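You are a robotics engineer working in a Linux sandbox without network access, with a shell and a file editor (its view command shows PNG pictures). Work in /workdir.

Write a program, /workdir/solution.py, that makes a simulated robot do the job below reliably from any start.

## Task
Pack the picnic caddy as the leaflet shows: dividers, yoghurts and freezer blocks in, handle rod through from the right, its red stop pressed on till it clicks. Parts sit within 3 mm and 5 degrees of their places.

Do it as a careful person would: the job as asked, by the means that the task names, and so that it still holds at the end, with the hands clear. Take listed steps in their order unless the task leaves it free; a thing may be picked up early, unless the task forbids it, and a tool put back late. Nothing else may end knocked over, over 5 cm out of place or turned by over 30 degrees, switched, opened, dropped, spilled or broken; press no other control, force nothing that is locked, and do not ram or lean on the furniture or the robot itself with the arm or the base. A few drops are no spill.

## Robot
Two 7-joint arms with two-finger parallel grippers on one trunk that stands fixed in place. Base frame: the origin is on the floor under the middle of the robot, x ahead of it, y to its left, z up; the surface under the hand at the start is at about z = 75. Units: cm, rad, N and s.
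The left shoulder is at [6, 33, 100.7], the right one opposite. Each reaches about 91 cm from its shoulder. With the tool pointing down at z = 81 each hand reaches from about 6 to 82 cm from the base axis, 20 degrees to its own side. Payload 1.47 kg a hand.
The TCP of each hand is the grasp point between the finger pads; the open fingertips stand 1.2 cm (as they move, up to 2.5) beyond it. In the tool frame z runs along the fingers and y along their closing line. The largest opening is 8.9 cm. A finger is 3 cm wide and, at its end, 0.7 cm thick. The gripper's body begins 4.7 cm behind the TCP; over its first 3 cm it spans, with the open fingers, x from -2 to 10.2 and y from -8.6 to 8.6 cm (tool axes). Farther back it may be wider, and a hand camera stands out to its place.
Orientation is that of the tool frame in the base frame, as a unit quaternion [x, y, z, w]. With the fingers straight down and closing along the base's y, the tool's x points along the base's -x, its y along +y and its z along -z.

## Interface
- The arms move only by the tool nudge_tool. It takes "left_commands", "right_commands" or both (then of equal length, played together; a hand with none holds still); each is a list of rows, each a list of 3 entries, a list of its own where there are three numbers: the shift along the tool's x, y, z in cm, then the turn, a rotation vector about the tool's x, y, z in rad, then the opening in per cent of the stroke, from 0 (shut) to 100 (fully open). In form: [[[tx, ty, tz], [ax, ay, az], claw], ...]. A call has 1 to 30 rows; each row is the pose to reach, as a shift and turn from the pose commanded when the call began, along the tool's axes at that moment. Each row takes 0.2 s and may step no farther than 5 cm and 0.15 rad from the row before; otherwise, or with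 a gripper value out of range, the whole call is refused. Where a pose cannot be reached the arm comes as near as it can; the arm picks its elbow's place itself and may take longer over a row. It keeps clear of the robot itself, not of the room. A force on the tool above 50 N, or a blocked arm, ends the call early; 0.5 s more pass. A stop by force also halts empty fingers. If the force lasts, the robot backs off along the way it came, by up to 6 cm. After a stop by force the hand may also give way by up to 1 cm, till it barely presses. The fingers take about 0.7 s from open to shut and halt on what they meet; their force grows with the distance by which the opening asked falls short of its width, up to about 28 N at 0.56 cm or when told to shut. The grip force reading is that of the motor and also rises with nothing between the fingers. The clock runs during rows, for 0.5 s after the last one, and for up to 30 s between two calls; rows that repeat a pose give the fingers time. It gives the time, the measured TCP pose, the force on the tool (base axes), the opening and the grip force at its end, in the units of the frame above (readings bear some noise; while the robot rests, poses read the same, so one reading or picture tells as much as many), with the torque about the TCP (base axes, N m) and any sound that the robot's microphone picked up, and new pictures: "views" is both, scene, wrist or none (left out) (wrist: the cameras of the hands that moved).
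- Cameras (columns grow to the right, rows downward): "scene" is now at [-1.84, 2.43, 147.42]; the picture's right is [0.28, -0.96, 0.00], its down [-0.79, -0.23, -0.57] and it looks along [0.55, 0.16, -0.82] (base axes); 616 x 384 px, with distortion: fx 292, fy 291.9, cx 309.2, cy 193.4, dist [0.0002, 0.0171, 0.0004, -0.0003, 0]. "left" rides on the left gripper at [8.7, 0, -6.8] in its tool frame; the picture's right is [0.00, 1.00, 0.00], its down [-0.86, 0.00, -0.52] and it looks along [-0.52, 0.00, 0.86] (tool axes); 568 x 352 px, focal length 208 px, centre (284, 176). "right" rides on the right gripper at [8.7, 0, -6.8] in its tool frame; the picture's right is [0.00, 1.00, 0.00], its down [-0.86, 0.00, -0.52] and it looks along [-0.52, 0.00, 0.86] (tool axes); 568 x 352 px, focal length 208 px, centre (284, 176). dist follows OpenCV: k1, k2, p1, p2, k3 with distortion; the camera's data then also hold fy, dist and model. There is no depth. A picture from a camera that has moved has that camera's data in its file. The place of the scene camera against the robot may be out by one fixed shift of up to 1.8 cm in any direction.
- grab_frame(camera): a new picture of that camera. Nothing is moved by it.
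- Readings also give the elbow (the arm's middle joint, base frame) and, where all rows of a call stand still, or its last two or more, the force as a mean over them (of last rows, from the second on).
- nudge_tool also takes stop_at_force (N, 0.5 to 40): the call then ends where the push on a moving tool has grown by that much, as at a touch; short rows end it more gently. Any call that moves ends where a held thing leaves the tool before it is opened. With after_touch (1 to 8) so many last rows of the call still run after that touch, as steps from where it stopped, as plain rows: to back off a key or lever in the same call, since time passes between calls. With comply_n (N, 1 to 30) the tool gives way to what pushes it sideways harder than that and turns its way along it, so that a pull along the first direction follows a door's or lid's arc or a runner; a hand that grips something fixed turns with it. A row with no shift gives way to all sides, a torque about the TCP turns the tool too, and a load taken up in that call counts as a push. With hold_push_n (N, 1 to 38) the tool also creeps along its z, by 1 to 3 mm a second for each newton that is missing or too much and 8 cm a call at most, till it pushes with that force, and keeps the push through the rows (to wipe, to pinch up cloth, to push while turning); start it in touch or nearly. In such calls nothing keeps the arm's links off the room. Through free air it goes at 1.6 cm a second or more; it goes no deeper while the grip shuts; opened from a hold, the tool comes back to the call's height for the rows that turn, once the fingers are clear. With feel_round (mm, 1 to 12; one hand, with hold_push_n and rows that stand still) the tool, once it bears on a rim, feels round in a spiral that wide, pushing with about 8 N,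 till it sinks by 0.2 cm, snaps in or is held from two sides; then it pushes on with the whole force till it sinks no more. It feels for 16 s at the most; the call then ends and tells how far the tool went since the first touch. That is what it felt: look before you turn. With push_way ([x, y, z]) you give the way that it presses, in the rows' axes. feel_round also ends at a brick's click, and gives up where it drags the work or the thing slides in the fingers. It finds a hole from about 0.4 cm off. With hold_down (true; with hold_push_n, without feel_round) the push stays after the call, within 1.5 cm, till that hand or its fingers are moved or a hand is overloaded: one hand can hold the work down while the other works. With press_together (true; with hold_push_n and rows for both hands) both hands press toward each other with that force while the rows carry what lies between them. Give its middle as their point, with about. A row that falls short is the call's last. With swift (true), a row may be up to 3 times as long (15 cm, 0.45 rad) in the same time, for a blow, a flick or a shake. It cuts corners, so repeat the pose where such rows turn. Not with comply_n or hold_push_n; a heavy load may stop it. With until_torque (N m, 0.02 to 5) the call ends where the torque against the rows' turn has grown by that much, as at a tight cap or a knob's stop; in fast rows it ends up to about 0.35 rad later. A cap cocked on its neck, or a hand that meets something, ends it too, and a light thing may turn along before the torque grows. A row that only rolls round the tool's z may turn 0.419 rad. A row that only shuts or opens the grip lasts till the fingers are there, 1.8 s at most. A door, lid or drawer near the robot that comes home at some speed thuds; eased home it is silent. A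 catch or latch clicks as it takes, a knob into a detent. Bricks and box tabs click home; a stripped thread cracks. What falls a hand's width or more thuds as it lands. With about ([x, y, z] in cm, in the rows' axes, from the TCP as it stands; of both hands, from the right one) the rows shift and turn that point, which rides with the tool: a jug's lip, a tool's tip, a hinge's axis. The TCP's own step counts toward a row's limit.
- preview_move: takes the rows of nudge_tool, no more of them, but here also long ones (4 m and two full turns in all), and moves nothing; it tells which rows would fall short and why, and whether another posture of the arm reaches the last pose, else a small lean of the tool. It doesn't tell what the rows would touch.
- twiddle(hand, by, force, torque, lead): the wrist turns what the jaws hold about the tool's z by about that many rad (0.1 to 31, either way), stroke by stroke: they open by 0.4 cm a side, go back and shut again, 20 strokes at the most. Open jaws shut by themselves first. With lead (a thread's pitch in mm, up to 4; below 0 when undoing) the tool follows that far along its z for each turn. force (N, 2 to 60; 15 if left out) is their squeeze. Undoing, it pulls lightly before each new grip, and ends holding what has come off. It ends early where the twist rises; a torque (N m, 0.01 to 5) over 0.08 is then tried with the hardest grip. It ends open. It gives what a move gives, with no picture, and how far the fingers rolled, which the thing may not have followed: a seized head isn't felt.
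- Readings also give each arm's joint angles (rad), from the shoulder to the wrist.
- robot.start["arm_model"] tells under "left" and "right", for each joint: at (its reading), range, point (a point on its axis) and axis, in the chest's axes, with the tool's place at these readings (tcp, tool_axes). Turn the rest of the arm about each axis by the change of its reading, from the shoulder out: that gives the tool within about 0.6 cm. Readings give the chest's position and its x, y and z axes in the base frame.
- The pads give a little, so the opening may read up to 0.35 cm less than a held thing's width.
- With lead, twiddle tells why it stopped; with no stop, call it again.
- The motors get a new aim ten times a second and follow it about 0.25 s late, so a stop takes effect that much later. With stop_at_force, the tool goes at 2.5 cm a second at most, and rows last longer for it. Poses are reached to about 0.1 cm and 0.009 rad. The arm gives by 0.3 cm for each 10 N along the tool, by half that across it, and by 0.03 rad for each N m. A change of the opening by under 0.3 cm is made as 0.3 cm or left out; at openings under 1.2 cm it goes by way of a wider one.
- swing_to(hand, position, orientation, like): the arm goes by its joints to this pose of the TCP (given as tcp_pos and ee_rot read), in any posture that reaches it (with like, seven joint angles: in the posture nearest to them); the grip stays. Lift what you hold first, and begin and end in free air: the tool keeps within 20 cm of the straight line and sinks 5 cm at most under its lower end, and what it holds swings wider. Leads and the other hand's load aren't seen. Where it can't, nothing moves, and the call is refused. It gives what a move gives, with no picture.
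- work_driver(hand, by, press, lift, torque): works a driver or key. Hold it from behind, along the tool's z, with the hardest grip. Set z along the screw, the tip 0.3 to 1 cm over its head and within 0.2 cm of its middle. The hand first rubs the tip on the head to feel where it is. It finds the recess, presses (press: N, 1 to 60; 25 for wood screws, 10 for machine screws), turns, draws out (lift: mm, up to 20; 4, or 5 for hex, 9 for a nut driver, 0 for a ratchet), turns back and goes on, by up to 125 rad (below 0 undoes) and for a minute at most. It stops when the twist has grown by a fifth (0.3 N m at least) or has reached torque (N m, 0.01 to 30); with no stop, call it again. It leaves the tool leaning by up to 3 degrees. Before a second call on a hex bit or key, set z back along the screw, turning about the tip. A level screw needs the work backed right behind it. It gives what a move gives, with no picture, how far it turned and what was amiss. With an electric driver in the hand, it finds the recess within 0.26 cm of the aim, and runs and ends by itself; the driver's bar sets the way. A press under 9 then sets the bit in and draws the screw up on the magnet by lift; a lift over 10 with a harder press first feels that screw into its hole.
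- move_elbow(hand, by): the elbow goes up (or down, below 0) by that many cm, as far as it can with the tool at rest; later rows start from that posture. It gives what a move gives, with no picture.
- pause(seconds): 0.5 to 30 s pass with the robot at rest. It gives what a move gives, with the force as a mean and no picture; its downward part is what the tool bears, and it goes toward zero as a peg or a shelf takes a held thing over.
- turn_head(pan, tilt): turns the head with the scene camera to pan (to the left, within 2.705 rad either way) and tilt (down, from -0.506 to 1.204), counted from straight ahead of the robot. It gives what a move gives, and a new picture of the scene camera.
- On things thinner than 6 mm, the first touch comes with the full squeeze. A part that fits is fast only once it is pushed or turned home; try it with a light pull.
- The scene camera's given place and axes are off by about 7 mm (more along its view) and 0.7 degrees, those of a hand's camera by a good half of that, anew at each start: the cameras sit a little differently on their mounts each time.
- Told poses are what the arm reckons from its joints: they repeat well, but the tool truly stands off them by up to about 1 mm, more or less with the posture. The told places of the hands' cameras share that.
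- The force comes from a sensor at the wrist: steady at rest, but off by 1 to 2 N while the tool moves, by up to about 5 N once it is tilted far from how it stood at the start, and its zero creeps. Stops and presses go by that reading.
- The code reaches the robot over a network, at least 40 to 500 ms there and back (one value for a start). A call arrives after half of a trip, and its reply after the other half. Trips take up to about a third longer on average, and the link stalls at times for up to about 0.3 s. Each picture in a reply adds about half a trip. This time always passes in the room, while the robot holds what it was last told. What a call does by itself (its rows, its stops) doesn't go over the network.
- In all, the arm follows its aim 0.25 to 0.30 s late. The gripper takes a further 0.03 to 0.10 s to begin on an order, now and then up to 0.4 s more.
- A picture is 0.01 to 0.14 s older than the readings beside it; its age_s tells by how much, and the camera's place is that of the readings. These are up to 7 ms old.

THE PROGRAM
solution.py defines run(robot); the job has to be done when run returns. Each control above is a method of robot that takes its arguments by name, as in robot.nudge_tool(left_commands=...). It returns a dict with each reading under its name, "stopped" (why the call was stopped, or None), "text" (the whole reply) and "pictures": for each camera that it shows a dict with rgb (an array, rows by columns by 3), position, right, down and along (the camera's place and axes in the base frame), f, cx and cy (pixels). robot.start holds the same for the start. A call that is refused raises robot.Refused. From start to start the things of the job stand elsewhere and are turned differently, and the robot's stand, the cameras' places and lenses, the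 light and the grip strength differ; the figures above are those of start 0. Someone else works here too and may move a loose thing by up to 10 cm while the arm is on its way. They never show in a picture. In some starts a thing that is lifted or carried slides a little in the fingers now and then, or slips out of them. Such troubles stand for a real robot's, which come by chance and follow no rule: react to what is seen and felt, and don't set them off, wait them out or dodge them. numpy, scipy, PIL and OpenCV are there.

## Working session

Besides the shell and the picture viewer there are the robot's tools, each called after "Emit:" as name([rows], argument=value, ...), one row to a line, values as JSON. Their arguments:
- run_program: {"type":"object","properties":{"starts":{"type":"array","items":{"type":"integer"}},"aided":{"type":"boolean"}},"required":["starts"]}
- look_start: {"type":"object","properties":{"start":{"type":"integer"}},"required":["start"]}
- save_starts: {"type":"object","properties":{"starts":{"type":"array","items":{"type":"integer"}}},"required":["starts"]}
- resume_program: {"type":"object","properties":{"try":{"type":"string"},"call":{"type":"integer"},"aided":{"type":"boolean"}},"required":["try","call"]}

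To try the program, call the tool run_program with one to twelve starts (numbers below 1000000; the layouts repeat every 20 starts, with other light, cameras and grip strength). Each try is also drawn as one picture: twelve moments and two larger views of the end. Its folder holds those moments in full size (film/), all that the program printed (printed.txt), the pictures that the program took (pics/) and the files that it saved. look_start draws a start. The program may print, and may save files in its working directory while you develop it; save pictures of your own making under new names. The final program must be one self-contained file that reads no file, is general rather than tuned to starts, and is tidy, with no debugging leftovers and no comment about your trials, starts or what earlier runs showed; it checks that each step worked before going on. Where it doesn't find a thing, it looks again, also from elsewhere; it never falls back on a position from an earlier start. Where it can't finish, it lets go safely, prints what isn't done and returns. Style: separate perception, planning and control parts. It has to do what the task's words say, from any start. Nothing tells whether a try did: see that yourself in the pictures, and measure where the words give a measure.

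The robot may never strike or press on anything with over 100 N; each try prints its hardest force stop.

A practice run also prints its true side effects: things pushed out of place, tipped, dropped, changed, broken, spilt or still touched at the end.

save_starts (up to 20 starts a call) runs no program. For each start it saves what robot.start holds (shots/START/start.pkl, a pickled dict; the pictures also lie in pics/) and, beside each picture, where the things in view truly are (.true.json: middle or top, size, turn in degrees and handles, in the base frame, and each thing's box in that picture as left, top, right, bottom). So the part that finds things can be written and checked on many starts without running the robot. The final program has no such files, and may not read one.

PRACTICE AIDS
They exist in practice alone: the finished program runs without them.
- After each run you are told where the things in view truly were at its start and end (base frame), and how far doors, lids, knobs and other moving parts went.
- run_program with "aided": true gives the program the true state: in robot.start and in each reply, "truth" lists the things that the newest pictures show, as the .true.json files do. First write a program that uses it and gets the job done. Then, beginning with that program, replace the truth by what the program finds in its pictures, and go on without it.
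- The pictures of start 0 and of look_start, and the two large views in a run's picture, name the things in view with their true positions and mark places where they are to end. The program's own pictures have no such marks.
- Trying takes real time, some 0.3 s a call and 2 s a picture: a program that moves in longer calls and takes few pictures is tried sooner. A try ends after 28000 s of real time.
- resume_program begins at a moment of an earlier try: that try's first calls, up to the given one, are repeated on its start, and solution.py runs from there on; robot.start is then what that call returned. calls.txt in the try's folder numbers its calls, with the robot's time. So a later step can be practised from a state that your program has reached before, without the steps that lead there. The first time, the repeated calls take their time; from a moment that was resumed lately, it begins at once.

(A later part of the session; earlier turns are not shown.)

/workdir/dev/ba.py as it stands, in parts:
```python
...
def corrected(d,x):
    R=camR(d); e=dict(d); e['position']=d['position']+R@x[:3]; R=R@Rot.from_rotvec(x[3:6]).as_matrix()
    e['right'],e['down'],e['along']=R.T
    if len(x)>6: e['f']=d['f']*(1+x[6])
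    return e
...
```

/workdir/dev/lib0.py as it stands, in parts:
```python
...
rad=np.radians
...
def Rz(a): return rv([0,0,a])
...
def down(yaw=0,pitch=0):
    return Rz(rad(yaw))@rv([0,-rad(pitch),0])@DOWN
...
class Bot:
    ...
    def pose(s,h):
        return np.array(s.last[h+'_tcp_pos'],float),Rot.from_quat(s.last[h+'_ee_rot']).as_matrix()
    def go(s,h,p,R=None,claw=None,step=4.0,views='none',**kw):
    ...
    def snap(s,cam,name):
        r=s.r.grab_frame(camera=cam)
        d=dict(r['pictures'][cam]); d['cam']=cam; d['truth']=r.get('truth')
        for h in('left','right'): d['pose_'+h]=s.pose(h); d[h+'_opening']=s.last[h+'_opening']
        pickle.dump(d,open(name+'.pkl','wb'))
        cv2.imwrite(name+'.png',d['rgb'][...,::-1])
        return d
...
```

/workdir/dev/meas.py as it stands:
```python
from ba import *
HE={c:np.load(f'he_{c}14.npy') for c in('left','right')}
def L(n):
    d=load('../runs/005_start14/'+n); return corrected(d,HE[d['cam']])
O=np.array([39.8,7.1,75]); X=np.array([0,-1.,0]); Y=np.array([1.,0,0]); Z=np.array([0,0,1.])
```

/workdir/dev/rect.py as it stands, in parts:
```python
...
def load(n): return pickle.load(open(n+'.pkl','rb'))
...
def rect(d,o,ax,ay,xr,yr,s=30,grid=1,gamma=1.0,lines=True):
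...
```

View /workdir/m0.png

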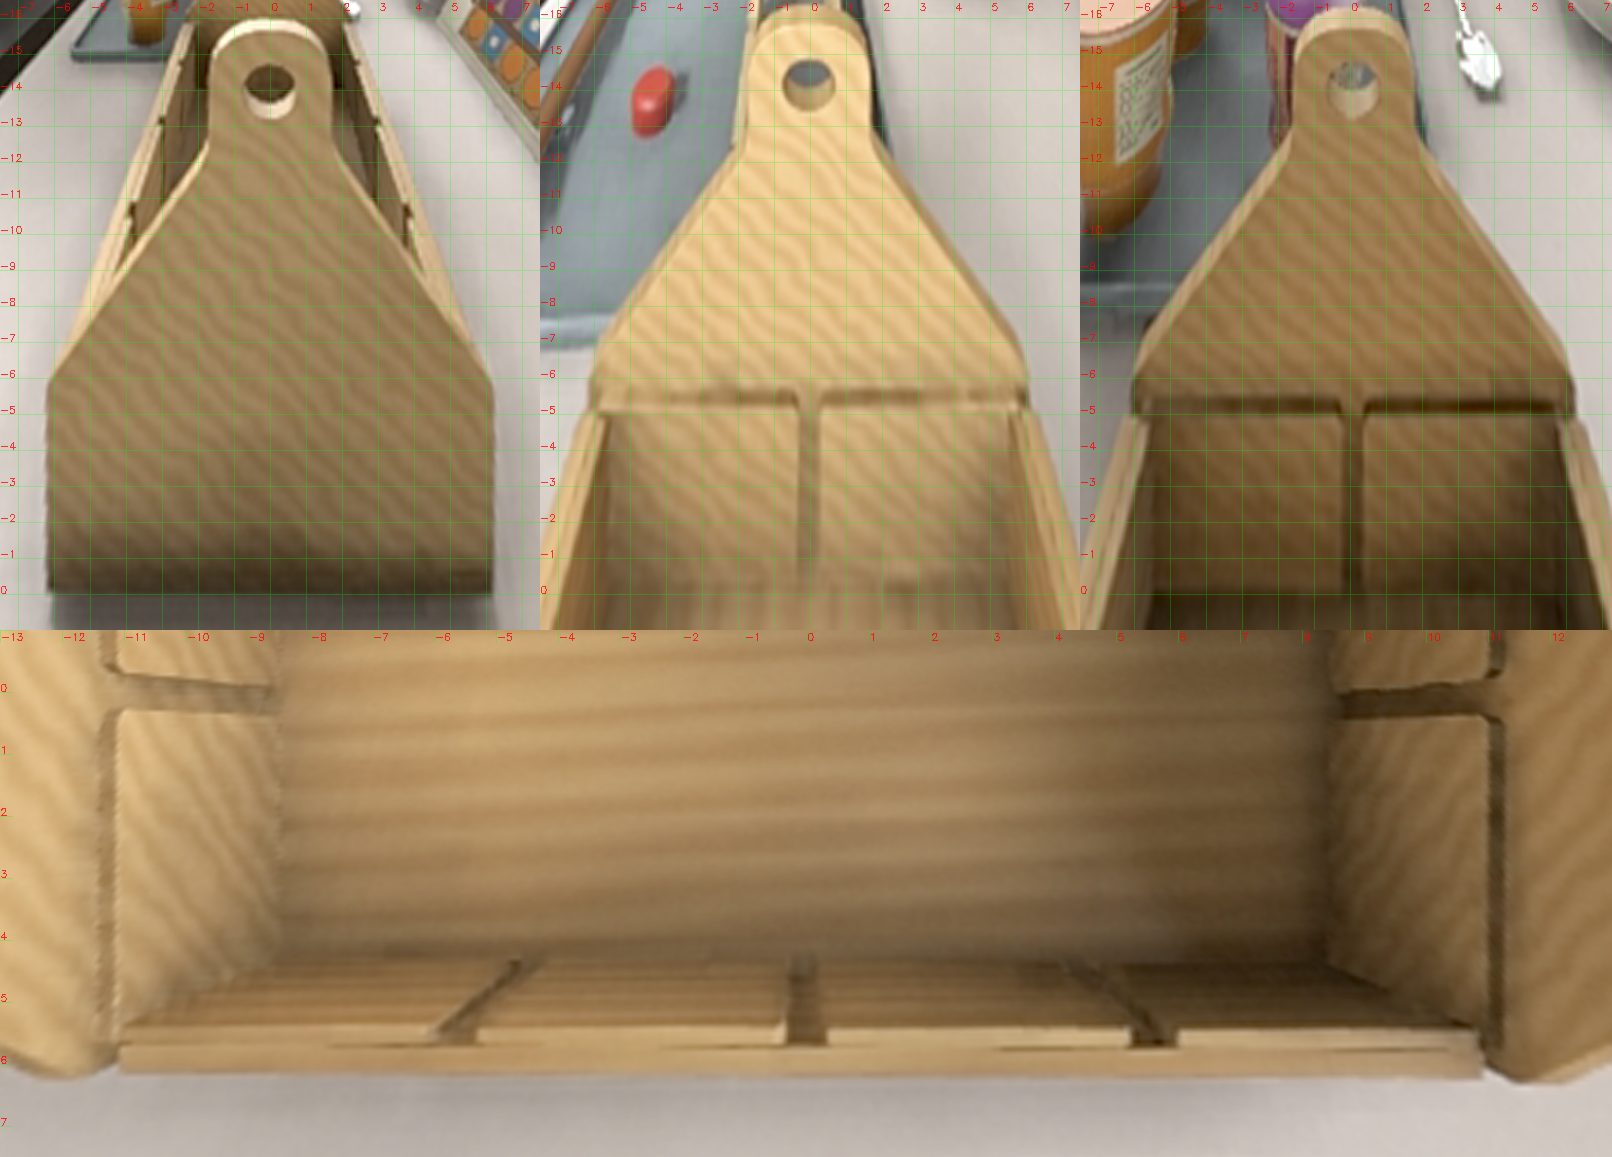

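```bash
cd /workdir/dev; python3 - <<'E'
from meas import *
a=np.radians(-87); U=np.array([np.cos(a),np.sin(a),0]); V=np.cross(Z,U)
def L2(n):
    d=load('../runs/002_start14/'+n)['pictures']['left']; return corrected(d,HE['left'])
k=dict(gamma=.7,lines=False)
r1=rect(L('d0'),np.array([40.9,37.7,75.4])+.25*V,U,-Z,(-12.5,12.5),(-5.5,1),64,**k)
r2=np.hstack([rect(L2('t3'),np.array([36.4,30.1,75.4])-.25*V,U,-Z,(-6.25,6.25),(-5.5,1),64,**k),
 rect(L2('t4'),np.array([30.8,44.7,75.4])-.25*V,U,-Z,(-6.25,6.25),(-5.5,1),64,**k)])
def axial(d,c,u,xr,yr,s):
    w=c-d['position']; w-=u*(w@u); w/=np.linalg.norm(w); return rect(d,c,u,np.cross(w,u),xr,yr,s,**k)
c=np.array([25.7,37.1,77.0])
r3=np.hstack([axial(L('d3'),c,U,(-14.5,-6.5),(-2,2),100),axial(L('d2'),c,U,(6.5,14.5),(-2,2),100)])
def upright(d,c,xr,yr,s):
    w=c-d['position']; w[2]=0; w/=np.linalg.norm(w); return rect(d,c,np.cross(w,Z),-Z,xr,yr,s,**k)
r4=np.hstack([upright(L('y2'),np.array([37.7,-27.9,75.4]),(-4,4),(-12,1),40),upright(L('y2'),np.array([37.5,-35.5,75.4]),(-4,4),(-12,1),40),
 rect(L('y2'),np.array([37.5+2.2,-35.5,75.4]),Y*0+[0,1,0],-Z,(-4,4),(-12,1),40,**k),upright(L('y0'),np.array([29,-12.4,75.4]),(-4,4),(-12,1),40),upright(L2('t3'),np.array([31.1,29.9,75.4]),(-2,2),(-4.5,2),80)])
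cv2.imwrite('../m0.png',np.vstack([r[:,:1600] for r in(r1,r2,r3,r4)]))
E
```

```text
(no output)
```

View /workdir/m0.png

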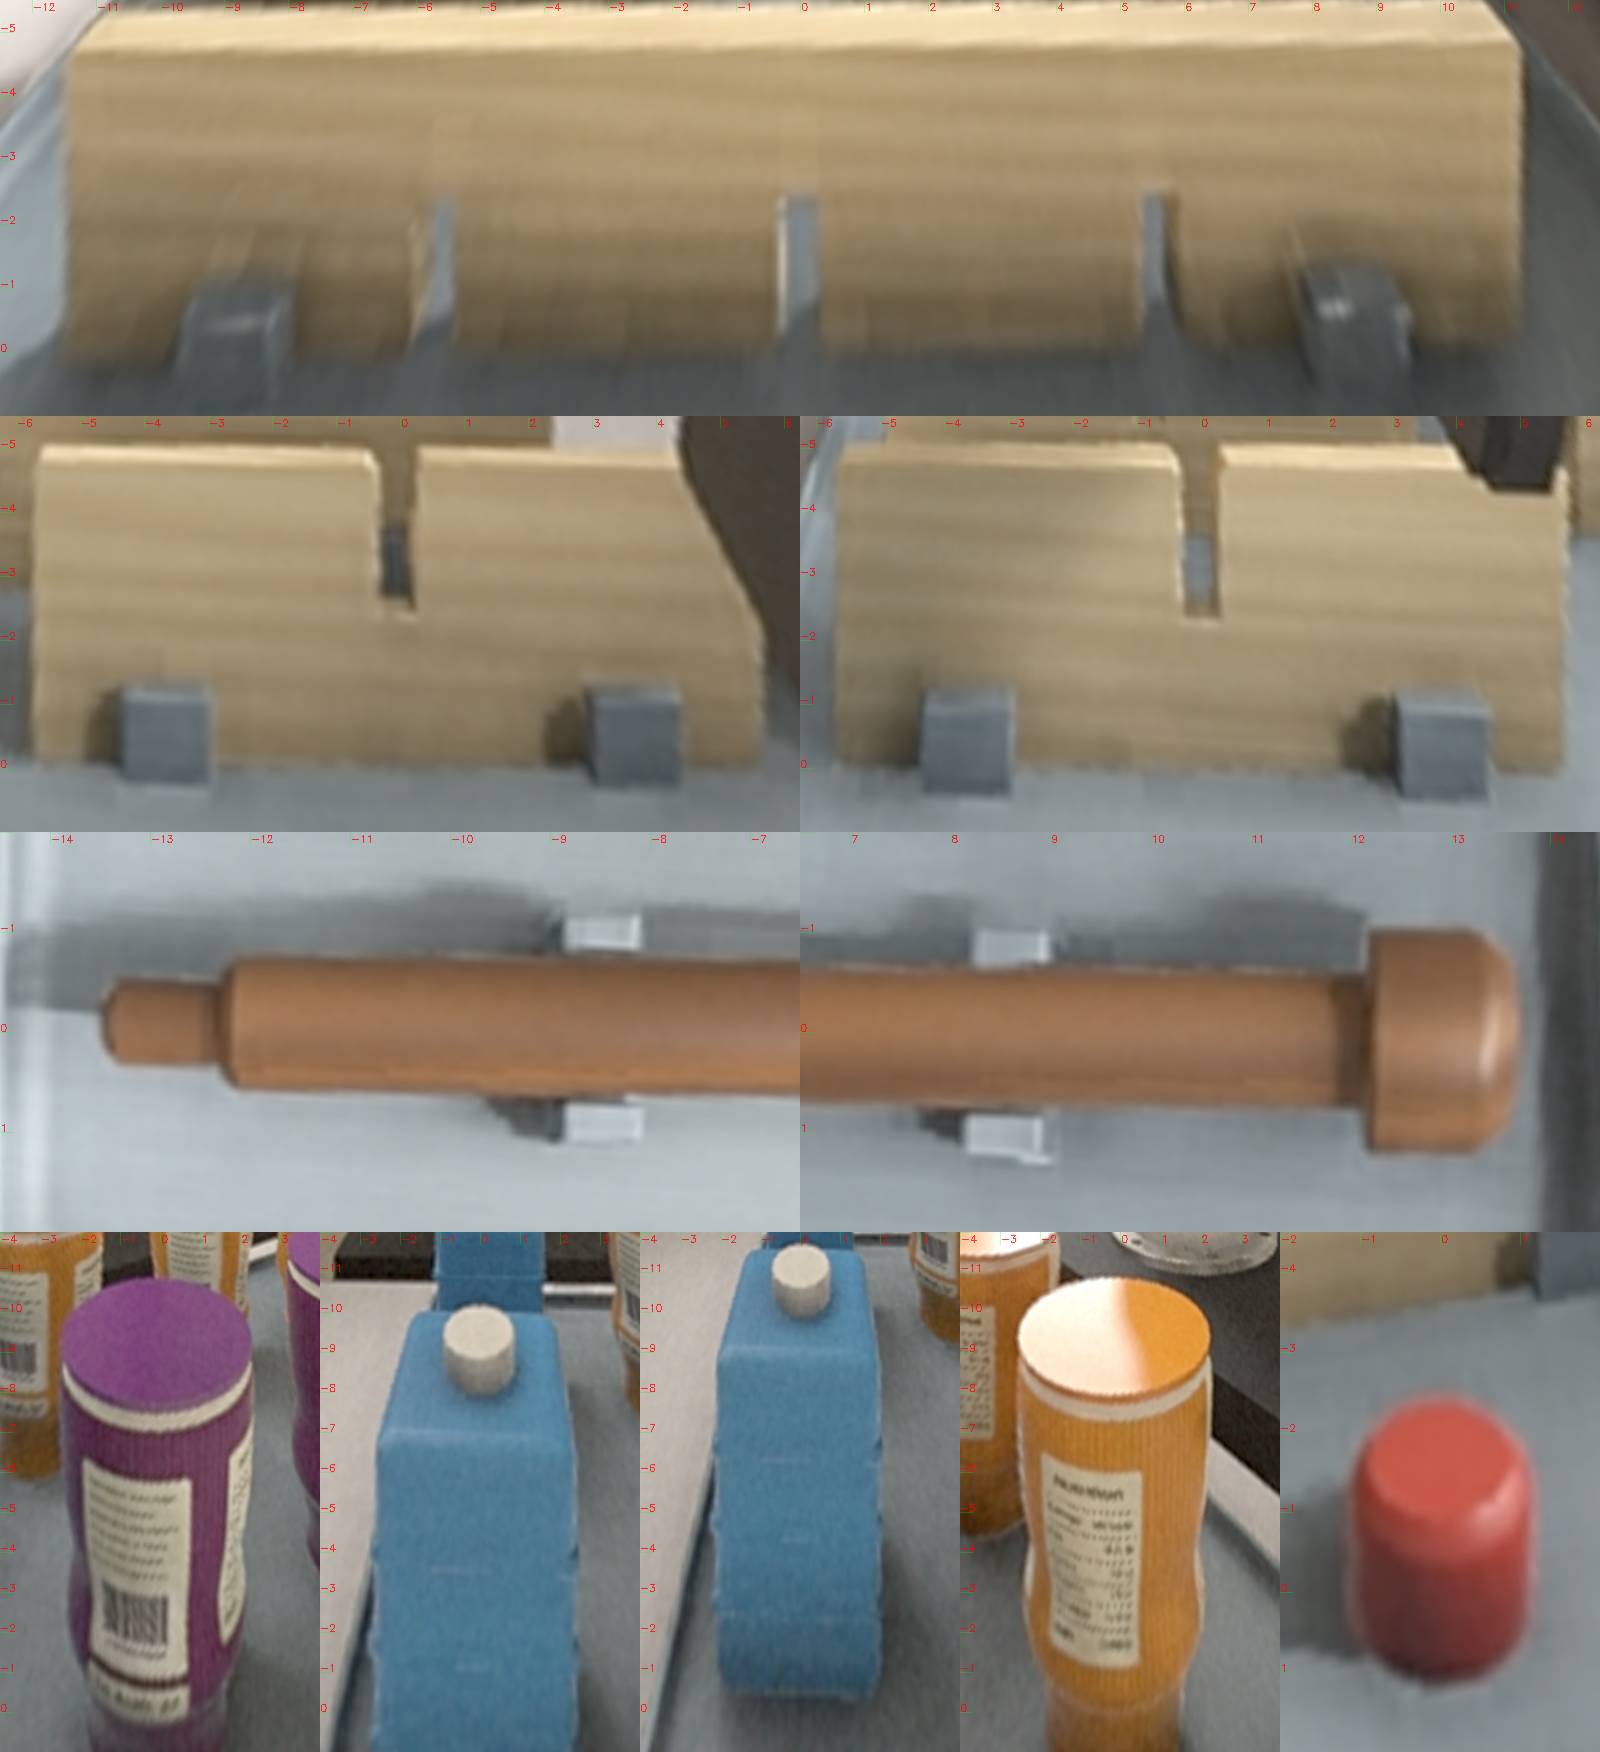

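```bash
cd /workdir; cat dev/lib0.py > solution.py; cat >> solution.py <<'E'
def run(robot):
    b=Bot(robot)
    t=[t for t in robot.start['truth'] if 'picnic' in t['name']][0]
    c=np.array(t['centre'][:2]+[75.]); yaw=t['yaw']
    b.go('right',[45,-25,108],down(0))
    off=np.array([0,5.85,0]);
    g=c+Rz(rad(yaw))@off
    b.go('left',g+[0,0,25],down(yaw),claw=35)
    b.go('left',g+[0,0,7],step=3)
    b.go('left',g+[0,0,5.2],step=1)
    b.go('left',g+[0,0,5.2],claw=0); r=robot.pause(seconds=0.5); print(r['text'])
    b.go('left',g+[0,0,8],step=1); r=robot.pause(seconds=0.5); print(r['text'])
    b.snap('scene','s0'); b.snap('left','l0')
    for a in np.linspace(yaw,270,7)[1:]:
        g=c+[-2,0,0]+Rz(rad(a))@off
        b.go('left',g+[0,0,8],down(a))
    b.go('left',g+[0,0,4.5],step=1,stop_at_force=5); print(b.last['text'])
    b.go('left',b.pose('left')[0],claw=35)
    b.go('left',g+[0,0,25],step=3)
    b.snap('scene','s1')
E
```

```text
(no output)
```

Emit:
run_program(starts=[16], aided=true)

```text
start 16: the program ran to its end; ended at 31 s after 20 calls; force stops 0; side effects: none; picture: runs/006_start16/film.png
truly, at the start (base frame, cm): wooden picnic caddy middle [40.9, 15.4, 82.8], turned 95.0 degrees; short divider middle [35.7, 54.3, 77.8], turned -89.0 degrees; short divider middle [35.9, 39.5, 77.8], turned -89.0 degrees; short divider middle [30.7, 54.2, 77.8], turned -89.0 degrees; long divider middle [40.6, 46.9, 77.8], turned -89.0 degrees; handle rod middle [25.4, 46.7, 77.0], turned -73.0 degrees; sealed grape yoghurt middle [37.5, -4.6, 80.3], turned -89.0 degrees; sealed grape yoghurt middle [37.6, -12.2, 80.3], turned -89.0 degrees; sealed grape yoghurt middle [37.8, -19.8, 80.3], turned -89.0 degrees; blue freezer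 block middle [38.0, -27.4, 80.2], turned -89.0 degrees; sealed orange yoghurt middle [28.3, -4.8, 80.3], turned -89.0 degrees; sealed orange yoghurt middle [28.4, -12.4, 80.3], turned -89.0 degrees; sealed orange yoghurt middle [28.6, -20.0, 80.3], turned -89.0 degrees; blue freezer block middle [28.8, -27.6, 80.2], turned -89.0 degrees; red end stop middle [30.5, 39.4, 76.3], turned -89.0 degrees; blue ice cream ball middle [56.3, -12.0, 77.9], turned -10.0 degrees
truly, at the end (base frame, cm): wooden picnic caddy middle [38.9, 15.4, 82.8], turned -90.0 degrees; short divider middle [35.7, 54.3, 77.8], turned -89.0 degrees; short divider middle [35.9, 39.5, 77.8], turned -89.0 degrees; short divider middle [30.7, 54.2, 77.8], turned -89.0 degrees; long divider middle [40.6, 46.9, 77.8], turned -89.0 degrees; handle rod middle [25.4, 46.7, 77.0], turned -73.0 degrees; sealed grape yoghurt middle [37.5, -4.6, 80.3], turned -89.0 degrees; sealed grape yoghurt middle [37.6, -12.2, 80.3], turned -89.0 degrees; sealed grape yoghurt middle [37.8, -19.8, 80.3], turned -89.0 degrees; blue freezer block middle [38.0, -27.4, 80.2], turned -89.0 degrees; sealed orange yoghurt middle [28.3, -4.8, 80.3], turned -89.0 degrees; sealed orange yoghurt middle [28.4, -12.4, 80.3], turned -89.0 degrees; sealed orange yoghurt middle [28.6, -20.0, 80.3], turned -89.0 degrees; blue freezer block middle [28.8, -27.6, 80.2], turned -89.0 degrees; red end stop middle [30.5, 39.4, 76.3], turned -89.0 degrees; caddy leaflet middle [65.5, 15.5, 88.3], turned -90.0 degrees
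orce: 28.2
left_joint angles: [1.143, -0.11, -0.604, 2.695, -0.12, 0.543, -0.838]
left_elbow: [9.2, 33.21, 130.3]
right_tcp_pos: [44.97, -24.99, 107.95]
right_ee_rot: [0.0, 1.0, 0.0, 0.0]
right_wrist_force: [0.0, -0.1, -0.1]
right_mean force: [0.03, -0.13, -0.02]
right_torque: [0.02, 0.0, 0.01]
right_opening: 8.89
right_grip_force: 0.1
right_joint angles: [0.468, -0.283, -0.225, 2.002, -0.063, 1.415, -2.88]
right_elbow: [3.6, -35.5, 130.3]
chest position: [0.01, -0.03, 100.7]
chest axes: [[1.0, 0.0, 0.0], [0.0, 1.0, 0.0], [0.0, 0.0, 1.0]]
head pan, tilt: [0.223, 1.035]
clock: 13.4
left_tcp_pos: [35.09, 14.99, 83.05]
left_ee_rot: [0.736, -0.677, -0.002, 0.0]
left_wrist_force: [0.6, 0.0, -3.7]
left_mean force: [-0.02, -0.22, -3.89]
left_torque: [0.02, 0.22, 0.02]
left_opening: 0.79
left_grip_force: 28.2
left_joint angles: [1.112, -0.211, -0.576, 2.674, -0.188, 0.66, -0.791]
left_elbow: [7.69, 35.88, 130.29]
right_tcp_pos: [44.98, -24.99, 107.95]
right_ee_rot: [0.0, 1.0, 0.0, 0.0]
right_wrist_force: [0.3, -0.2, -0.1]
right_mean force: [0.04, -0.14, -0.03]
right_torque: [0.03, 0.03, 0.01]
right_opening: 8.89
right_grip_force: 0.0
right_joint angles: [0.468, -0.283, -0.225, 2.002, -0.063, 1.415, -2.88]
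right_elbow: [3.6, -35.5, 130.3]
chest position: [0.02, -0.03, 100.7]
chest axes: [[1.0, 0.0, -0.0001], [0.0, 1.0, 0.0], [0.0001, 0.0, 1.0]]
head pan, tilt: [0.223, 1.035]
STOP stopped in row 4 (left hand): the force on the tool changed by as much as was asked; the commanded pose now lies on the row's line, as far along as the tool got
clock: 26.7
left_tcp_pos: [44.8, 15.4, 80.17]
left_ee_rot: [0.706, 0.708, -0.004, -0.001]
left_wrist_force: [0.1, 0.0, -2.2]
left_torque: [0.18, 0.0, 0.0]
left_opening: 0.79
left_grip_force: 28.2
left_joint angles: [1.018, 0.178, -0.585, 2.398, 0.183, 0.607, 1.862]
left_elbow: [13.4, 26.48, 128.79]
right_tcp_pos: [44.98, -24.99, 107.95]
right_ee_rot: [0.0, 1.0, 0.0, 0.0]
right_wrist_force: [0.1, 0.0, 0.0]
right_torque: [0.0, 0.02, 0.0]
right_opening: 8.89
right_grip_force: 0.0
right_joint angles: [0.468, -0.283, -0.225, 2.002, -0.063, 1.415, -2.88]
right_elbow: [3.6, -35.5, 130.3]
left joints allow a turn about the tool's z of: [5.061, -1.745]
chest position: [0.01, -0.03, 100.7]
chest axes: [[1.0, 0.0, 0.0], [0.0, 1.0, 0.0], [0.0, 0.0, 1.0]]
head pan, tilt: [0.223, 1.035]
stopped in row 4 (left hand): the force on the tool changed by as much as was asked; the commanded pose now lies on the row's line, as far along as the tool got
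```

```bash
mkdir -p /workdir/src; cd /workdir/src; cat > a_geom.py <<'E'
import cv2
import numpy as np
from scipy.spatial import ConvexHull
from scipy.spatial.transform import Rotation

# Lengths are in cm and angles in degrees, unless a name or a docstring says otherwise.
# A pose is a 4 x 4 matrix.

# ======================================================================================
# Geometry
# ======================================================================================

X, Y, Z = np.eye(3)


def unit(v):
    v = np.asarray(v, float)
    return v / np.maximum(np.linalg.norm(v, axis=-1, keepdims=True), 1e-12)


def rotation(vector):
    return Rotation.from_rotvec(np.array(vector, float)).as_matrix()


def rotvec(matrix):
    return Rotation.from_matrix(matrix[:3, :3]).as_rotvec()


def pose(position=(0, 0, 0), matrix=np.eye(3)):
    result = np.eye(4)
    result[:3, :3], result[:3, 3] = matrix[:3, :3], position
    return result


def shift(x=0.0, y=0.0, z=0.0):
    return pose((x, y, z))


def turn(axis, degrees):
    return pose(matrix=rotation(np.radians(degrees) * np.asarray(axis, float)))


def flat(x, y, z, yaw):
    return shift(x, y, z) @ turn(Z, yaw)


def inverse(frame):
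    return pose(-frame[:3, :3].T @ frame[:3, 3], frame[:3, :3].T)


def apply(frame, points):
    return np.asarray(points, float) @ frame[:3, :3].T + frame[:3, 3]


def moved(frame, offset):
    """The frame shifted along the base's axes."""
    return pose(frame[:3, 3] + offset, frame)


def yaw_of(frame):
    return float(np.degrees(np.arctan2(frame[1, 0], frame[0, 0])))


def wrap(angle, period=360.0):
    return (angle + period / 2) % period - period / 2


def angle_between(a, b):
    return float(np.degrees(np.arccos(np.clip(unit(a) @ unit(b), -1, 1))))


def gap(a, b):
    """Distance and angle between two poses."""
    return (float(np.linalg.norm(a[:3, 3] - b[:3, 3])),
            float(np.degrees(np.linalg.norm(rotvec(inverse(a) @ b)))))


def box(xs, ys, zs):
    return np.array([(x, y, z) for x in xs for y in ys for z in zs], float)


def ring(radius, z, count):
    angles = np.arange(count) * 2 * np.pi / count
    return np.c_[radius * np.cos(angles), radius * np.sin(angles), np.full(count, z)]


class Solids:
    """A union of convex solids, each given by its corners."""

    def __init__(self, corners):
        self.corners = [np.asarray(c, float) for c in corners]
        hulls = [np.unique(ConvexHull(c).equations.round(5), axis=0) for c in self.corners]
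        self.planes = np.tile([0.0, 0, 0, -1], (len(hulls), max(map(len, hulls)), 1))
        for row, hull in zip(self.planes, hulls):
            row[:len(hull)] = hull
        self.normals = self.planes[..., :3].reshape(-1, 3).T.astype('f4')

    def depth(self, points):
        """Roughly the signed distance of each point from the surface, below 0 inside."""
        heights = (points @ self.normals).reshape(len(points), *self.planes.shape[:2])
        return (heights + self.planes[..., 3]).max(2).min(1)

    def blocks(self, eye, points, margin=0.08):
        """Whether the line from the eye to each point passes through a solid."""
        rays = (points - eye).astype('f4')
        rate = (rays @ self.normals).reshape(len(points), *self.planes.shape[:2])
        rate[rate == 0] = 1e-9
        crossing = -(self.planes[..., :3] @ eye + self.planes[..., 3]).astype('f4') / rate
        enter = np.where(rate < 0, crossing, 0).max(2)
        leave = np.where(rate > 0, crossing, 1).min(2)
        length = np.linalg.norm(rays, axis=1)[:, None]
        return ((np.minimum(leave, 1) - np.maximum(enter, 0)) * length > margin).any(1)


class Shape(Solids):
    """Solids together with points along the edges that a camera can see."""

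    def __init__(self, corners, spacing=0.4, rims=(), profile=None):
        super().__init__(corners)
        self.profile, self.spacing = profile, spacing
        found = [] if profile is not None else [self._sharp_edges()]
        for radius, frame in rims:
            circle = ring(radius, 0, max(16, int(2 * np.pi * radius / spacing)))
            found.append((apply(frame, circle), unit(np.cross(Z, circle)) @ frame[:3, :3].T))
        self.points, self.tangents = (np.vstack(part) for part in zip(*found))
        everything = np.vstack(self.corners)
        self.low, self.high = everything.min(0), everything.max(0)

    def _sharp_edges(self):
        points, tangents = [], []
        for corners in self.corners:
            hull = ConvexHull(corners)
            for face, neighbours in enumerate(hull.neighbors):
                for other in neighbours[neighbours > face]:
                    if hull.equations[face, :3] @ hull.equations[other, :3] < 0.999:
                        a, b = corners[np.intersect1d(hull.simplices[face], hull.simplices[other])]
                        count = max(1, round(np.linalg.norm(b - a) / self.spacing))
                        points.append(a + np.outer((np.arange(count) + 0.5) / count, b - a))
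                        tangents.append(np.tile(unit(b - a), (count, 1)))
        points, tangents = np.vstack(points), np.vstack(tangents)
        across = unit(np.cross(tangents, [0.31, 0.57, 0.76]))
        filled = np.mean([self.depth(points + 0.02 * (c * across + s * np.cross(tangents, across))) < 0
                          for c, s, _ in ring(1, 0, 20)], axis=0)
        return points[filled < 0.42], tangents[filled < 0.42]

    def edges(self, eye):
        """Edge points and their tangents, with the outline of a round shape seen from the eye."""
        points, tangents = [self.points], [self.tangents]
        profile = self.profile or []
        for (r0, z0), (r1, z1) in zip(profile, profile[1:]):
            if z1 - z0 < 0.3:
                continue
            cosine = (r0 + (r1 - r0) / (z1 - z0) * (eye[2] - z0)) / max(np.hypot(*eye[:2]), 1e-6)
            if abs(cosine) >= 1:
                continue
            count = max(1, round((z1 - z0) / self.spacing))
            for side in (-1, 1):
                angle = np.arctan2(eye[1], eye[0]) + side * np.arccos(cosine)
                out = np.array([np.cos(angle), np.sin(angle), 0])
                a, b = r0 * out + z0 * Z, r1 * out + z1 * Z
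                points.append(a + np.outer((np.arange(count) + 0.5) / count, b - a))
                tangents.append(np.tile(unit(b - a), (count, 1)))
        return np.vstack(points), np.vstack(tangents)


def turned_shape(profile, rims, spacing):
    """A shape that is round about its z axis, from (radius, height) pairs."""
    slices = [np.vstack([ring(r0, z0, 16), ring(r1, z1, 16)])
              for (r0, z0), (r1, z1) in zip(profile, profile[1:]) if z1 > z0]
    circles = [(profile[i][0], shift(z=profile[i][1])) for i in rims]
    return Shape(slices, spacing, circles, profile)

E
cat > b_kit.py <<'E'

# ======================================================================================
# The kit and the gripper
# ======================================================================================
# The caddy's frame lies on the table under its middle: x to the right and y to the back,
# for someone who faces its label. Every part's frame lies in the part's middle.

CADDY_HALF_LENGTH, CADDY_HALF_WIDTH = 12.15, 6.25
GABLE_INSIDE, WALL_INSIDE, LINER = 11.45, 5.75, 0.3
WALL_TOP, FLOOR_TOP = 5.5, 0.6
GROOVE_WIDTH, GROOVES = 0.6, (-5.62, 0.0, 5.62)
HOLE_HEIGHT, HOLE_RADIUS, CADDY_HEIGHT = 14.0, 0.75, 15.7
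DIVIDER_HEIGHT, DIVIDER_THICKNESS = 4.8, 0.5
ROD_TIP, ROD_SHOULDER, ROD_NECK, ROD_END = -13.5, -12.4, 12.1, 13.5
TRAY_FLOOR = 0.4


def caddy_shape():
    half, wide, slot = CADDY_HALF_LENGTH, CADDY_HALF_WIDTH, GROOVE_WIDTH / 2
    ear = [(1.7, 12.4)] + [(1.7 * c, HOLE_HEIGHT + 1.7 * s) for c, s, _ in ring(1, 0, 16)[:5]]
    roof = [(wide, 0), (wide, 5.75), (1.7, 12.4)]
    corners = [box((-half, half), (-wide, wide), (0, FLOOR_TOP))]
    holes = []
    stops = [-GABLE_INSIDE - slot, *GROOVES, GABLE_INSIDE + slot]
    for s in (-1, 1):
        faces = (s * GABLE_INSIDE, s * half)
        for outline in (roof, ear):
            corners.append([(x, t * y, z) for x in faces for y, z in outline for t in (-1, 1)])
        holes += [(HOLE_RADIUS, shift(x, 0, HOLE_HEIGHT) @ turn(Y, 90)) for x in faces]
        corners.append(box((-half, half), (s * WALL_INSIDE, s * wide), (0, WALL_TOP)))
        for a, b in zip(stops, stops[1:]):
            corners.append(box((a + slot, b - slot), (s * (WALL_INSIDE - LINER), s * WALL_INSIDE),
                               (0, WALL_TOP)))
        for t in (-1, 1):
            corners.append(box((s * (GABLE_INSIDE - LINER), s * GABLE_INSIDE),
                               (t * slot, t * WALL_INSIDE), (0, WALL_TOP)))
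    return Shape(corners, 0.5, holes)


def divider_shape(length, slots, side):
    """A plate along x, with slots from its middle to its upper (side 1) or lower edge."""
    faces, edge, slot = np.array([-0.5, 0.5]) * DIVIDER_THICKNESS, side * DIVIDER_HEIGHT / 2, 0.29
    stops = [-length / 2 - slot, *slots, length / 2 + slot]
    teeth = [box((a + slot, b - slot), faces, (0, edge)) for a, b in zip(stops, stops[1:])]
    return Shape([box((-length / 2, length / 2), faces, (0, -edge))] + teeth, 0.3)


YOGHURT = turned_shape([(1.65, -4.9), (1.75, -3.2), (2.15, -1.9), (2.1, 0.6), (2.3, 4.0), (2.3, 4.9)],
                       (0, 5), 0.4)
SHAPES = {
    'caddy': caddy_shape(),
    'short divider': divider_shape(11.4, (0.0,), 1),
    'long divider': divider_shape(22.8, GROOVES, -1),
    'freezer block': Shape([box((-2.1, 2.1), (-2.1, 2.1), (-4.85, 3.95)),
                            np.vstack([ring(0.85, 3.95, 16), ring(0.85, 4.85, 16)])], 0.35),
    'grape yoghurt': YOGHURT,
    'orange yoghurt': YOGHURT,
    'rod': turned_shape([(0.3, ROD_TIP), (0.41, ROD_TIP + 0.12), (0.41, ROD_SHOULDER), (0.55, ROD_SHOULDER),
                         (0.675, ROD_SHOULDER + 0.13), (0.675, ROD_NECK), (1.125, ROD_NECK),
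                         (1.125, ROD_END - 0.35), (0.8, ROD_END)], (0, 1, 4, 6, 7, 8), 0.3),
    'stop': turned_shape([(1.15, -0.9), (1.15, 0.62), (0.87, 0.9)], (0, 1, 2), 0.2),
}

FULL_OPENING = 8.89
PAD_HALF_WIDTH, PAD_THICKNESS, PAD_LENGTH = 1.5, 0.65, 3.8


def fingertip(opening):
    """How far the fingertips stand beyond the TCP; they swing on links."""
    return float(np.sqrt(5.5 ** 2 - (opening / 2 - 0.9) ** 2) - 2.95)


def gripper_corners(opening):
    """The gripper in its tool frame: the two pads first, the camera last."""
    half, tip = opening / 2, fingertip(opening)
    knuckle, knuckle_z = np.interp(opening, (0, 2.5, 5.2, 8.9), (5.1, 5.9, 6.9, 8.3)), -3.7 - 0.35 * opening
    pads, links = [], []
    for s in (-1, 1):
        pads.append(box((-PAD_HALF_WIDTH, PAD_HALF_WIDTH), (s * half, s * (half + PAD_THICKNESS)),
                        (tip - PAD_LENGTH, tip)))
        links.append(box((-0.85, 0.85), (s * (half + 0.3), s * (half + 1.3)), (tip - 4.5, tip - 1.0)))
        outline = [(half + 0.3, tip - 3.8), (half + 1.7, tip - 3.8), (knuckle, knuckle_z),
                   (4.5, -8.5), (1.5, -8.5), (0.9 + 0.3 * half, -4.7)]
        links.append([(x, s * y, z) for y, z in outline for x in (-1.3, 1.3)])
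    body = np.vstack([box((-2.3, 2.9), (-5, 5), (-4.7,)), box((-3.6, 3.6), (-5, 5), (-11, -16))])
    return pads + links + [body, box((-5.5, -2), (-2, 2), (-7.5, -12)), box((6.5, 10.2), (-2, 2), (-6.2, -9.5))]

E
cat > c_fit.py <<'E'

# ======================================================================================
# Perception: cameras and model fitting
# ======================================================================================

HANDS = ('left', 'right')
OPPONENT = np.array([[0.33, 0.34, 0.33], [0.8, -0.8, 0.0], [0.4, 0.4, -0.8]], 'f4')


class Mount:
    """What is known of one camera: the error of its told place, and its colour cast."""

    def __init__(self, spread):
        self.error = np.eye(4)
        self.spread = np.array(spread, float)
        self.gains = np.ones(3, 'f4')


class View:
    """One picture, with the camera's pose and the state of both hands."""

    def __init__(self, name, picture, mount, tools, openings):
        self.name, self.mount, self.tools, self.openings = name, mount, tools, openings
        self.rgb = np.asarray(picture['rgb'])
        axes = np.array([picture[key] for key in ('right', 'down', 'along')], float).T
        self.told = pose(picture['position'], Rotation.from_matrix(axes).as_matrix())
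        self.focal = np.array([picture['f'], picture.get('fy', picture['f'])], float)
        self.centre = np.array([picture['cx'], picture['cy']], float) - 0.5
        if picture.get('dist') is not None:
            lens = np.array([[self.focal[0], 0, self.centre[0]], [0, self.focal[1], self.centre[1]], [0, 0, 1]])
            self.rgb = cv2.undistort(self.rgb, lens, np.array(picture['dist'], float))
        self.size = np.array(self.rgb.shape[1::-1])
        self.colours = self.rgb.astype('f4') @ OPPONENT.T
        self.wobble = np.eye(4)
        self.grippers = [(Solids(gripper_corners(openings[hand])[:-1 if hand == name else None]), tools[hand])
                         for hand in HANDS]

    @property
    def camera(self):
        return self.told @ self.mount.error @ self.wobble

    def project(self, points):
        """Pixels of points in the base frame, and whether they fall inside the picture."""
        local = apply(inverse(self.camera), points)
        pixels = local[..., :2] / np.maximum(local[..., 2:], 0.1) * self.focal + self.centre
        inside = (local[..., 2] > 1) & ((pixels > 3) & (pixels < self.size - 4)).all(-1)
        return pixels, inside

    def rays(self, pixels):
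        local = (np.asarray(pixels, float) - self.centre) / self.focal
        return np.concatenate([local, np.ones_like(local[..., :1])], -1) @ self.camera[:3, :3].T

    def on_level(self, pixels, height):
        """Where the pixels' rays meet a horizontal plane."""
        rays, eye = self.rays(pixels), self.camera[:3, 3]
        return eye + rays * ((height - eye[2]) / np.minimum(rays[..., 2:], -1e-3))


class Body:
    """A thing with a pose, in the base frame or, while it is held, in a hand's tool frame."""

    def __init__(self, kind, frame, hand=None):
        self.kind, self.shape, self.pose, self.hand = kind, SHAPES[kind], frame, hand
        self.support = 0.0

    def seen_in(self, view):
        return view.tools[self.hand] @ self.pose if self.hand else self.pose


def hidden(view, points, others, margin=0.08):
    """Which points in the base frame lie behind a gripper or one of the bodies."""
    result = np.zeros(len(points), bool)
    eye = view.camera[:3, 3]
    for solids, frame in view.grippers + [(body.shape, body.seen_in(view)) for body in others]:
        back = inverse(frame)
        result[~result] = solids.blocks(apply(back, eye), apply(back, points[~result]), margin)
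    return result


class Trace:
    """The edge points of a body that one view shows."""

    def __init__(self, view, body, others):
        self.view, self.body = view, body
        frame, eye = body.seen_in(view), view.camera[:3, 3]
        local_eye = apply(inverse(frame), eye)
        points, tangents = body.shape.edges(local_eye)
        keep = view.project(apply(frame, points))[1]
        keep[keep] = ~body.shape.blocks(local_eye, points[keep])
        points, tangents = points[keep], tangents[keep]
        rays = points - local_eye
        sideways = unit(np.cross(rays, tangents)) * np.linalg.norm(rays, axis=1)[:, None] / view.focal[0]
        keep = np.abs((unit(rays) * tangents).sum(1)) < 0.97
        for offset in (-2, 2):
            keep &= ~hidden(view, apply(frame, points + offset * sideways), others, 0.3)
        covered = [body.shape.blocks(local_eye, local_eye + 3 * (rays + offset * sideways), 0.0)
                   for offset in (-0.7, 0.7)]
        tangents = np.where((covered[1] & ~covered[0])[:, None], -tangents, tangents)
        self.points, self.tangents = points[keep], tangents[keep]
        self.outline = (covered[0] != covered[1])[keep]

    def place(self):
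        """Camera-frame points, pixels and pixel normals, which point outward on the outline."""
        view = self.view
        frame = inverse(view.camera) @ self.body.seen_in(view)
        local = apply(frame, self.points)
        normals = unit(np.cross(local, self.tangents @ frame[:3, :3].T)[:, :2])
        return local, local[:, :2] / local[:, 2:] * view.focal + view.centre, normals, frame

    def measure(self, reach):
        """Look along each normal for the edge; keep where it is and how distinct."""
        _, pixels, normals, _ = self.place()
        step = 0.5 if reach < 5 else 1.0
        offsets = np.arange(-np.ceil(reach / step) - 2, np.ceil(reach / step) + 3) * step
        along = normals[:, ::-1] * [1, -1]
        profile = 0
        for tap in (-1.2, 0, 1.2):
            at = ((pixels + tap * along)[:, None] + offsets[:, None] * normals[:, None]).astype('f4')
            profile = profile + cv2.remap(self.view.colours, at[..., 0], at[..., 1], cv2.INTER_CUBIC,
                                          borderMode=cv2.BORDER_REPLICATE) / 3
        slope = np.linalg.norm(profile[:, 2:] - profile[:, :-2], axis=2) / (2 * step)
        before, middle, after = slope[:, :-2], slope[:, 1:-1], slope[:, 2:]
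        peaks = np.where((middle >= before) & (middle > after), middle, 0)
        best = (peaks * np.exp(-0.5 * (offsets[2:-2] / (0.6 * reach)) ** 2)).argmax(1)
        a, b, c = (values[np.arange(len(best)), best] for values in (before, peaks, after))
        found = offsets[2:-2][best] + step * np.clip(0.5 * (a - c) / np.minimum(a - 2 * b + c, -1e-6), -0.5, 0.5)
        self.targets = pixels + found[:, None] * normals
        self.strength = b ** 2 / (b ** 2 + 8.0 ** 2)

    def linearise(self):
        """Residuals in pixels, and their rates for a small motion of the body and of the camera."""
        local, pixels, normals, frame = self.place()
        lateral = normals * self.view.focal / local[:, 2:]
        rate = np.c_[lateral, -(lateral * local[:, :2]).sum(1) / local[:, 2]]
        turned = rate @ frame[:3, :3]
        return (((self.targets - pixels) * normals).sum(1),
                np.c_[turned, np.cross(self.points, turned)], -np.c_[rate, np.cross(local, rate)])


def spreads(x, y, z, about_x, about_y, about_z):
    return np.array([x, y, z, *np.radians([about_x, about_y, about_z])])


VIEW_WOBBLE = spreads(0.03, 0.03, 0.03, 0.06, 0.06, 0.06)


def fit(views, free, others=(), mounts=(), reaches=(4, 3, 2, 2, 1.5)):
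    """Move bodies, and camera mounts, till the bodies' edges lie on those in the views.

    free maps each body to how far it may be from its present pose, along and about its own
    axes. Each body's support becomes the share of its outline that was found in place.
    """
    slots = ([(body, 'pose', spread) for body, spread in free.items()]
             + [(mount, 'error', mount.spread) for mount in mounts]
             + [(view, 'wobble', VIEW_WOBBLE) for view in views])
    index = {id(owner): np.arange(6 * i, 6 * i + 6) for i, (owner, _, _) in enumerate(slots)}
    for view in views:
        view.wobble = np.eye(4)
    origins = [np.eye(4) if field == 'error' else getattr(owner, field) for owner, field, _ in slots]
    stiffness = np.concatenate([spread for _, _, spread in slots]) ** -2.0
    everything = list(dict.fromkeys([*free, *others]))
    for reach in reaches:
        traces = [Trace(view, body, [other for other in everything if other is not body])
                  for view in views for body in free]
        traces = [trace for trace in traces if len(trace.points) > 3]
        for trace in traces:
            trace.measure(reach)
        for scale in (0.6 * reach, 0.3 * reach, 0.25 * reach):
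            strays = [inverse(origin) @ getattr(owner, field) for origin, (owner, field, _) in zip(origins, slots)]
            matrix = np.diag(stiffness)
            vector = -stiffness * np.concatenate([np.r_[stray[:3, 3], rotvec(stray)] for stray in strays])
            for trace in traces:
                residual, by_body, by_camera = trace.linearise()
                weight = trace.strength * np.where(trace.outline, 1.0, 0.4) / (1 + (residual / scale) ** 2)
                owners = [o for o in (trace.body, trace.view, trace.view.mount) if id(o) in index]
                columns = np.concatenate([index[id(owner)] for owner in owners])
                rates = np.hstack([by_body, by_camera, by_camera][:len(owners)])
                matrix[np.ix_(columns, columns)] += rates.T @ (weight[:, None] * rates)
                vector[columns] += rates.T @ (weight * residual)
            for (owner, field, _), step in zip(slots, np.linalg.solve(matrix, vector).reshape(-1, 6)):
                setattr(owner, field, getattr(owner, field) @ pose(step[:3], rotation(step[3:])))
    for body in free:
        hits = [((np.abs(t.linearise()[0]) < 1.0) & (t.strength > 0.15))[t.outline] for t in traces if t.body is body]
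        hits = np.concatenate(hits) if hits else []
        body.support = float(np.mean(hits)) if len(hits) > 8 else 0.0
    return traces

E
cat > ../dev/t1.py <<'E'
import pickle,glob,time,sys
exec(''.join(open('/workdir/src/'+f).read() for f in('a_geom.py','b_kit.py','c_fit.py')))
np.set_printoptions(precision=3,suppress=True,linewidth=160)
M={h:Mount(spreads(.4,.4,.5,.6,.6,.6)) for h in HANDS}
def LV(f):
    d=pickle.load(open(f,'rb')); v=View(d['cam'],d,M[d['cam']],{h:pose(*d['pose_'+h]) for h in HANDS},{h:d[h+'_opening'] for h in HANDS}); v.file=f; return v
def draw(view,traces,s=2,crop=True):
    im=cv2.resize(view.rgb[...,::-1],None,fx=s,fy=s,interpolation=cv2.INTER_CUBIC).copy(); allp=[]
    for t in traces:
        if t.view is view:
            px=t.place()[1]; r=t.linearise()[0]; allp.append(px)
            for p,e,o,st in zip(px,r,t.outline,t.strength):
                c=(0,255,0) if abs(e)<.5 else (0,255,255) if abs(e)<1 else (0,0,255)
                if not o: c=(255,)+c[1:]
                if st<.15: c=(0,0,0)
                cv2.circle(im,tuple(np.round(((p+.5)*s-.5)*8).astype(int)),6,c,-1,cv2.LINE_AA,3)
    if crop and allp:
        a=np.vstack(allp); lo=np.maximum((a.min(0)-10)*s,0).astype(int); hi=((a.max(0)+10)*s).astype(int); im=im[lo[1]:hi[1],lo[0]:hi[0]]
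    return im[::-1,::-1] if view.name!='scene' else im
def tile(ims,cols):
    h=max(i.shape[0] for i in ims); w=max(i.shape[1] for i in ims)
    W=np.zeros((h*((len(ims)+cols-1)//cols),w*cols,3),'u1')
    for k,i in enumerate(ims): W[h*(k//cols):h*(k//cols)+i.shape[0],w*(k%cols):w*(k%cols)+i.shape[1]]=i
    return W
if __name__=='__main__':
    V=[LV(f) for f in sorted(glob.glob('/workdir/runs/005_start14/[lrk]?.pkl'))]
    c=Body('caddy',flat(39.8,7.1,75,-90)); print(len(c.shape.points))
    t=time.time(); tr=fit(V,{c:spreads(1,1,.5,.1,.1,5)},mounts=list(M.values()),reaches=(8,6,4,3,2,2,1.5)); print(time.time()-t)
    print(c.pose[:3,3],yaw_of(c.pose),c.support)
    for h in HANDS: print(h,M[h].error[:3,3],rotvec(M[h].error),np.load(f'he_{h}14.npy'))
    for v in V: print(v.file[-6:],v.wobble[:3,3],rotvec(v.wobble)*57.3)
    cv2.imwrite('../m0.png',tile([draw(v,tr,s) for v,s in ((V[2],1.5),(V[7],3.5),(V[8],3.5),(V[14],3.5))],2))
E
cd ../dev; python3 t1.py
```

```text
1054
1.3038465976715088
[39.847  7.129 74.992] -89.74756092383083 0.9438325991189427
left [-0.167  0.016 -0.426] [0.001 0.006 0.009] [-0.144 -0.087 -0.389 -0.001  0.005  0.009]
right [-0.28  -0.11  -0.799] [-0.005  0.    -0.001] [-0.255 -0.327 -0.573 -0.009 -0.001  0.001]
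k0.pkl [0.002 0.005 0.009] [ 0.001  0.003 -0.005]
k1.pkl [-0.002  0.006  0.032] [-0.01  -0.012  0.011]
k2.pkl [-0.003 -0.002 -0.005] [-0.009 -0.004  0.017]
k3.pkl [-0.011 -0.008 -0.007] [ 0.015 -0.017 -0.015]
k4.pkl [-0.015 -0.016 -0.01 ] [ 0.025 -0.022 -0.012]
k5.pkl [0.02  0.006 0.002] [-0.012  0.031  0.018]
k6.pkl [ 0.011  0.005 -0.024] [-0.004  0.037 -0.005]
l0.pkl [-0.012  0.006  0.015] [-0.014 -0.028 -0.003]
l1.pkl [-0.026 -0.    -0.004] [ 0.01  -0.049 -0.038]
l2.pkl [-0.004 -0.001 -0.004] [ 0.     0.001 -0.   ]
l3.pkl [ 0.018 -0.024 -0.013] [0.044 0.034 0.015]
l4.pkl [ 0.033  0.003 -0.001] [-0.     0.05   0.027]
l5.pkl [-0.01   0.02   0.007] [-0.045 -0.02  -0.005]
r0.pkl [ 0.016 -0.027 -0.004] [0.053 0.025 0.005]
r1.pkl [-0.018 -0.028 -0.015] [ 0.05  -0.021 -0.032]
r2.pkl [-0.034  0.007  0.003] [-0.014 -0.072 -0.007]
r3.pkl [-0.001  0.038  0.02 ] [-0.089 -0.008  0.003]
r4.pkl [0.014 0.028 0.028] [-0.048  0.038  0.014]
r5.pkl [ 0.021 -0.018 -0.036] [0.046 0.039 0.017]
```

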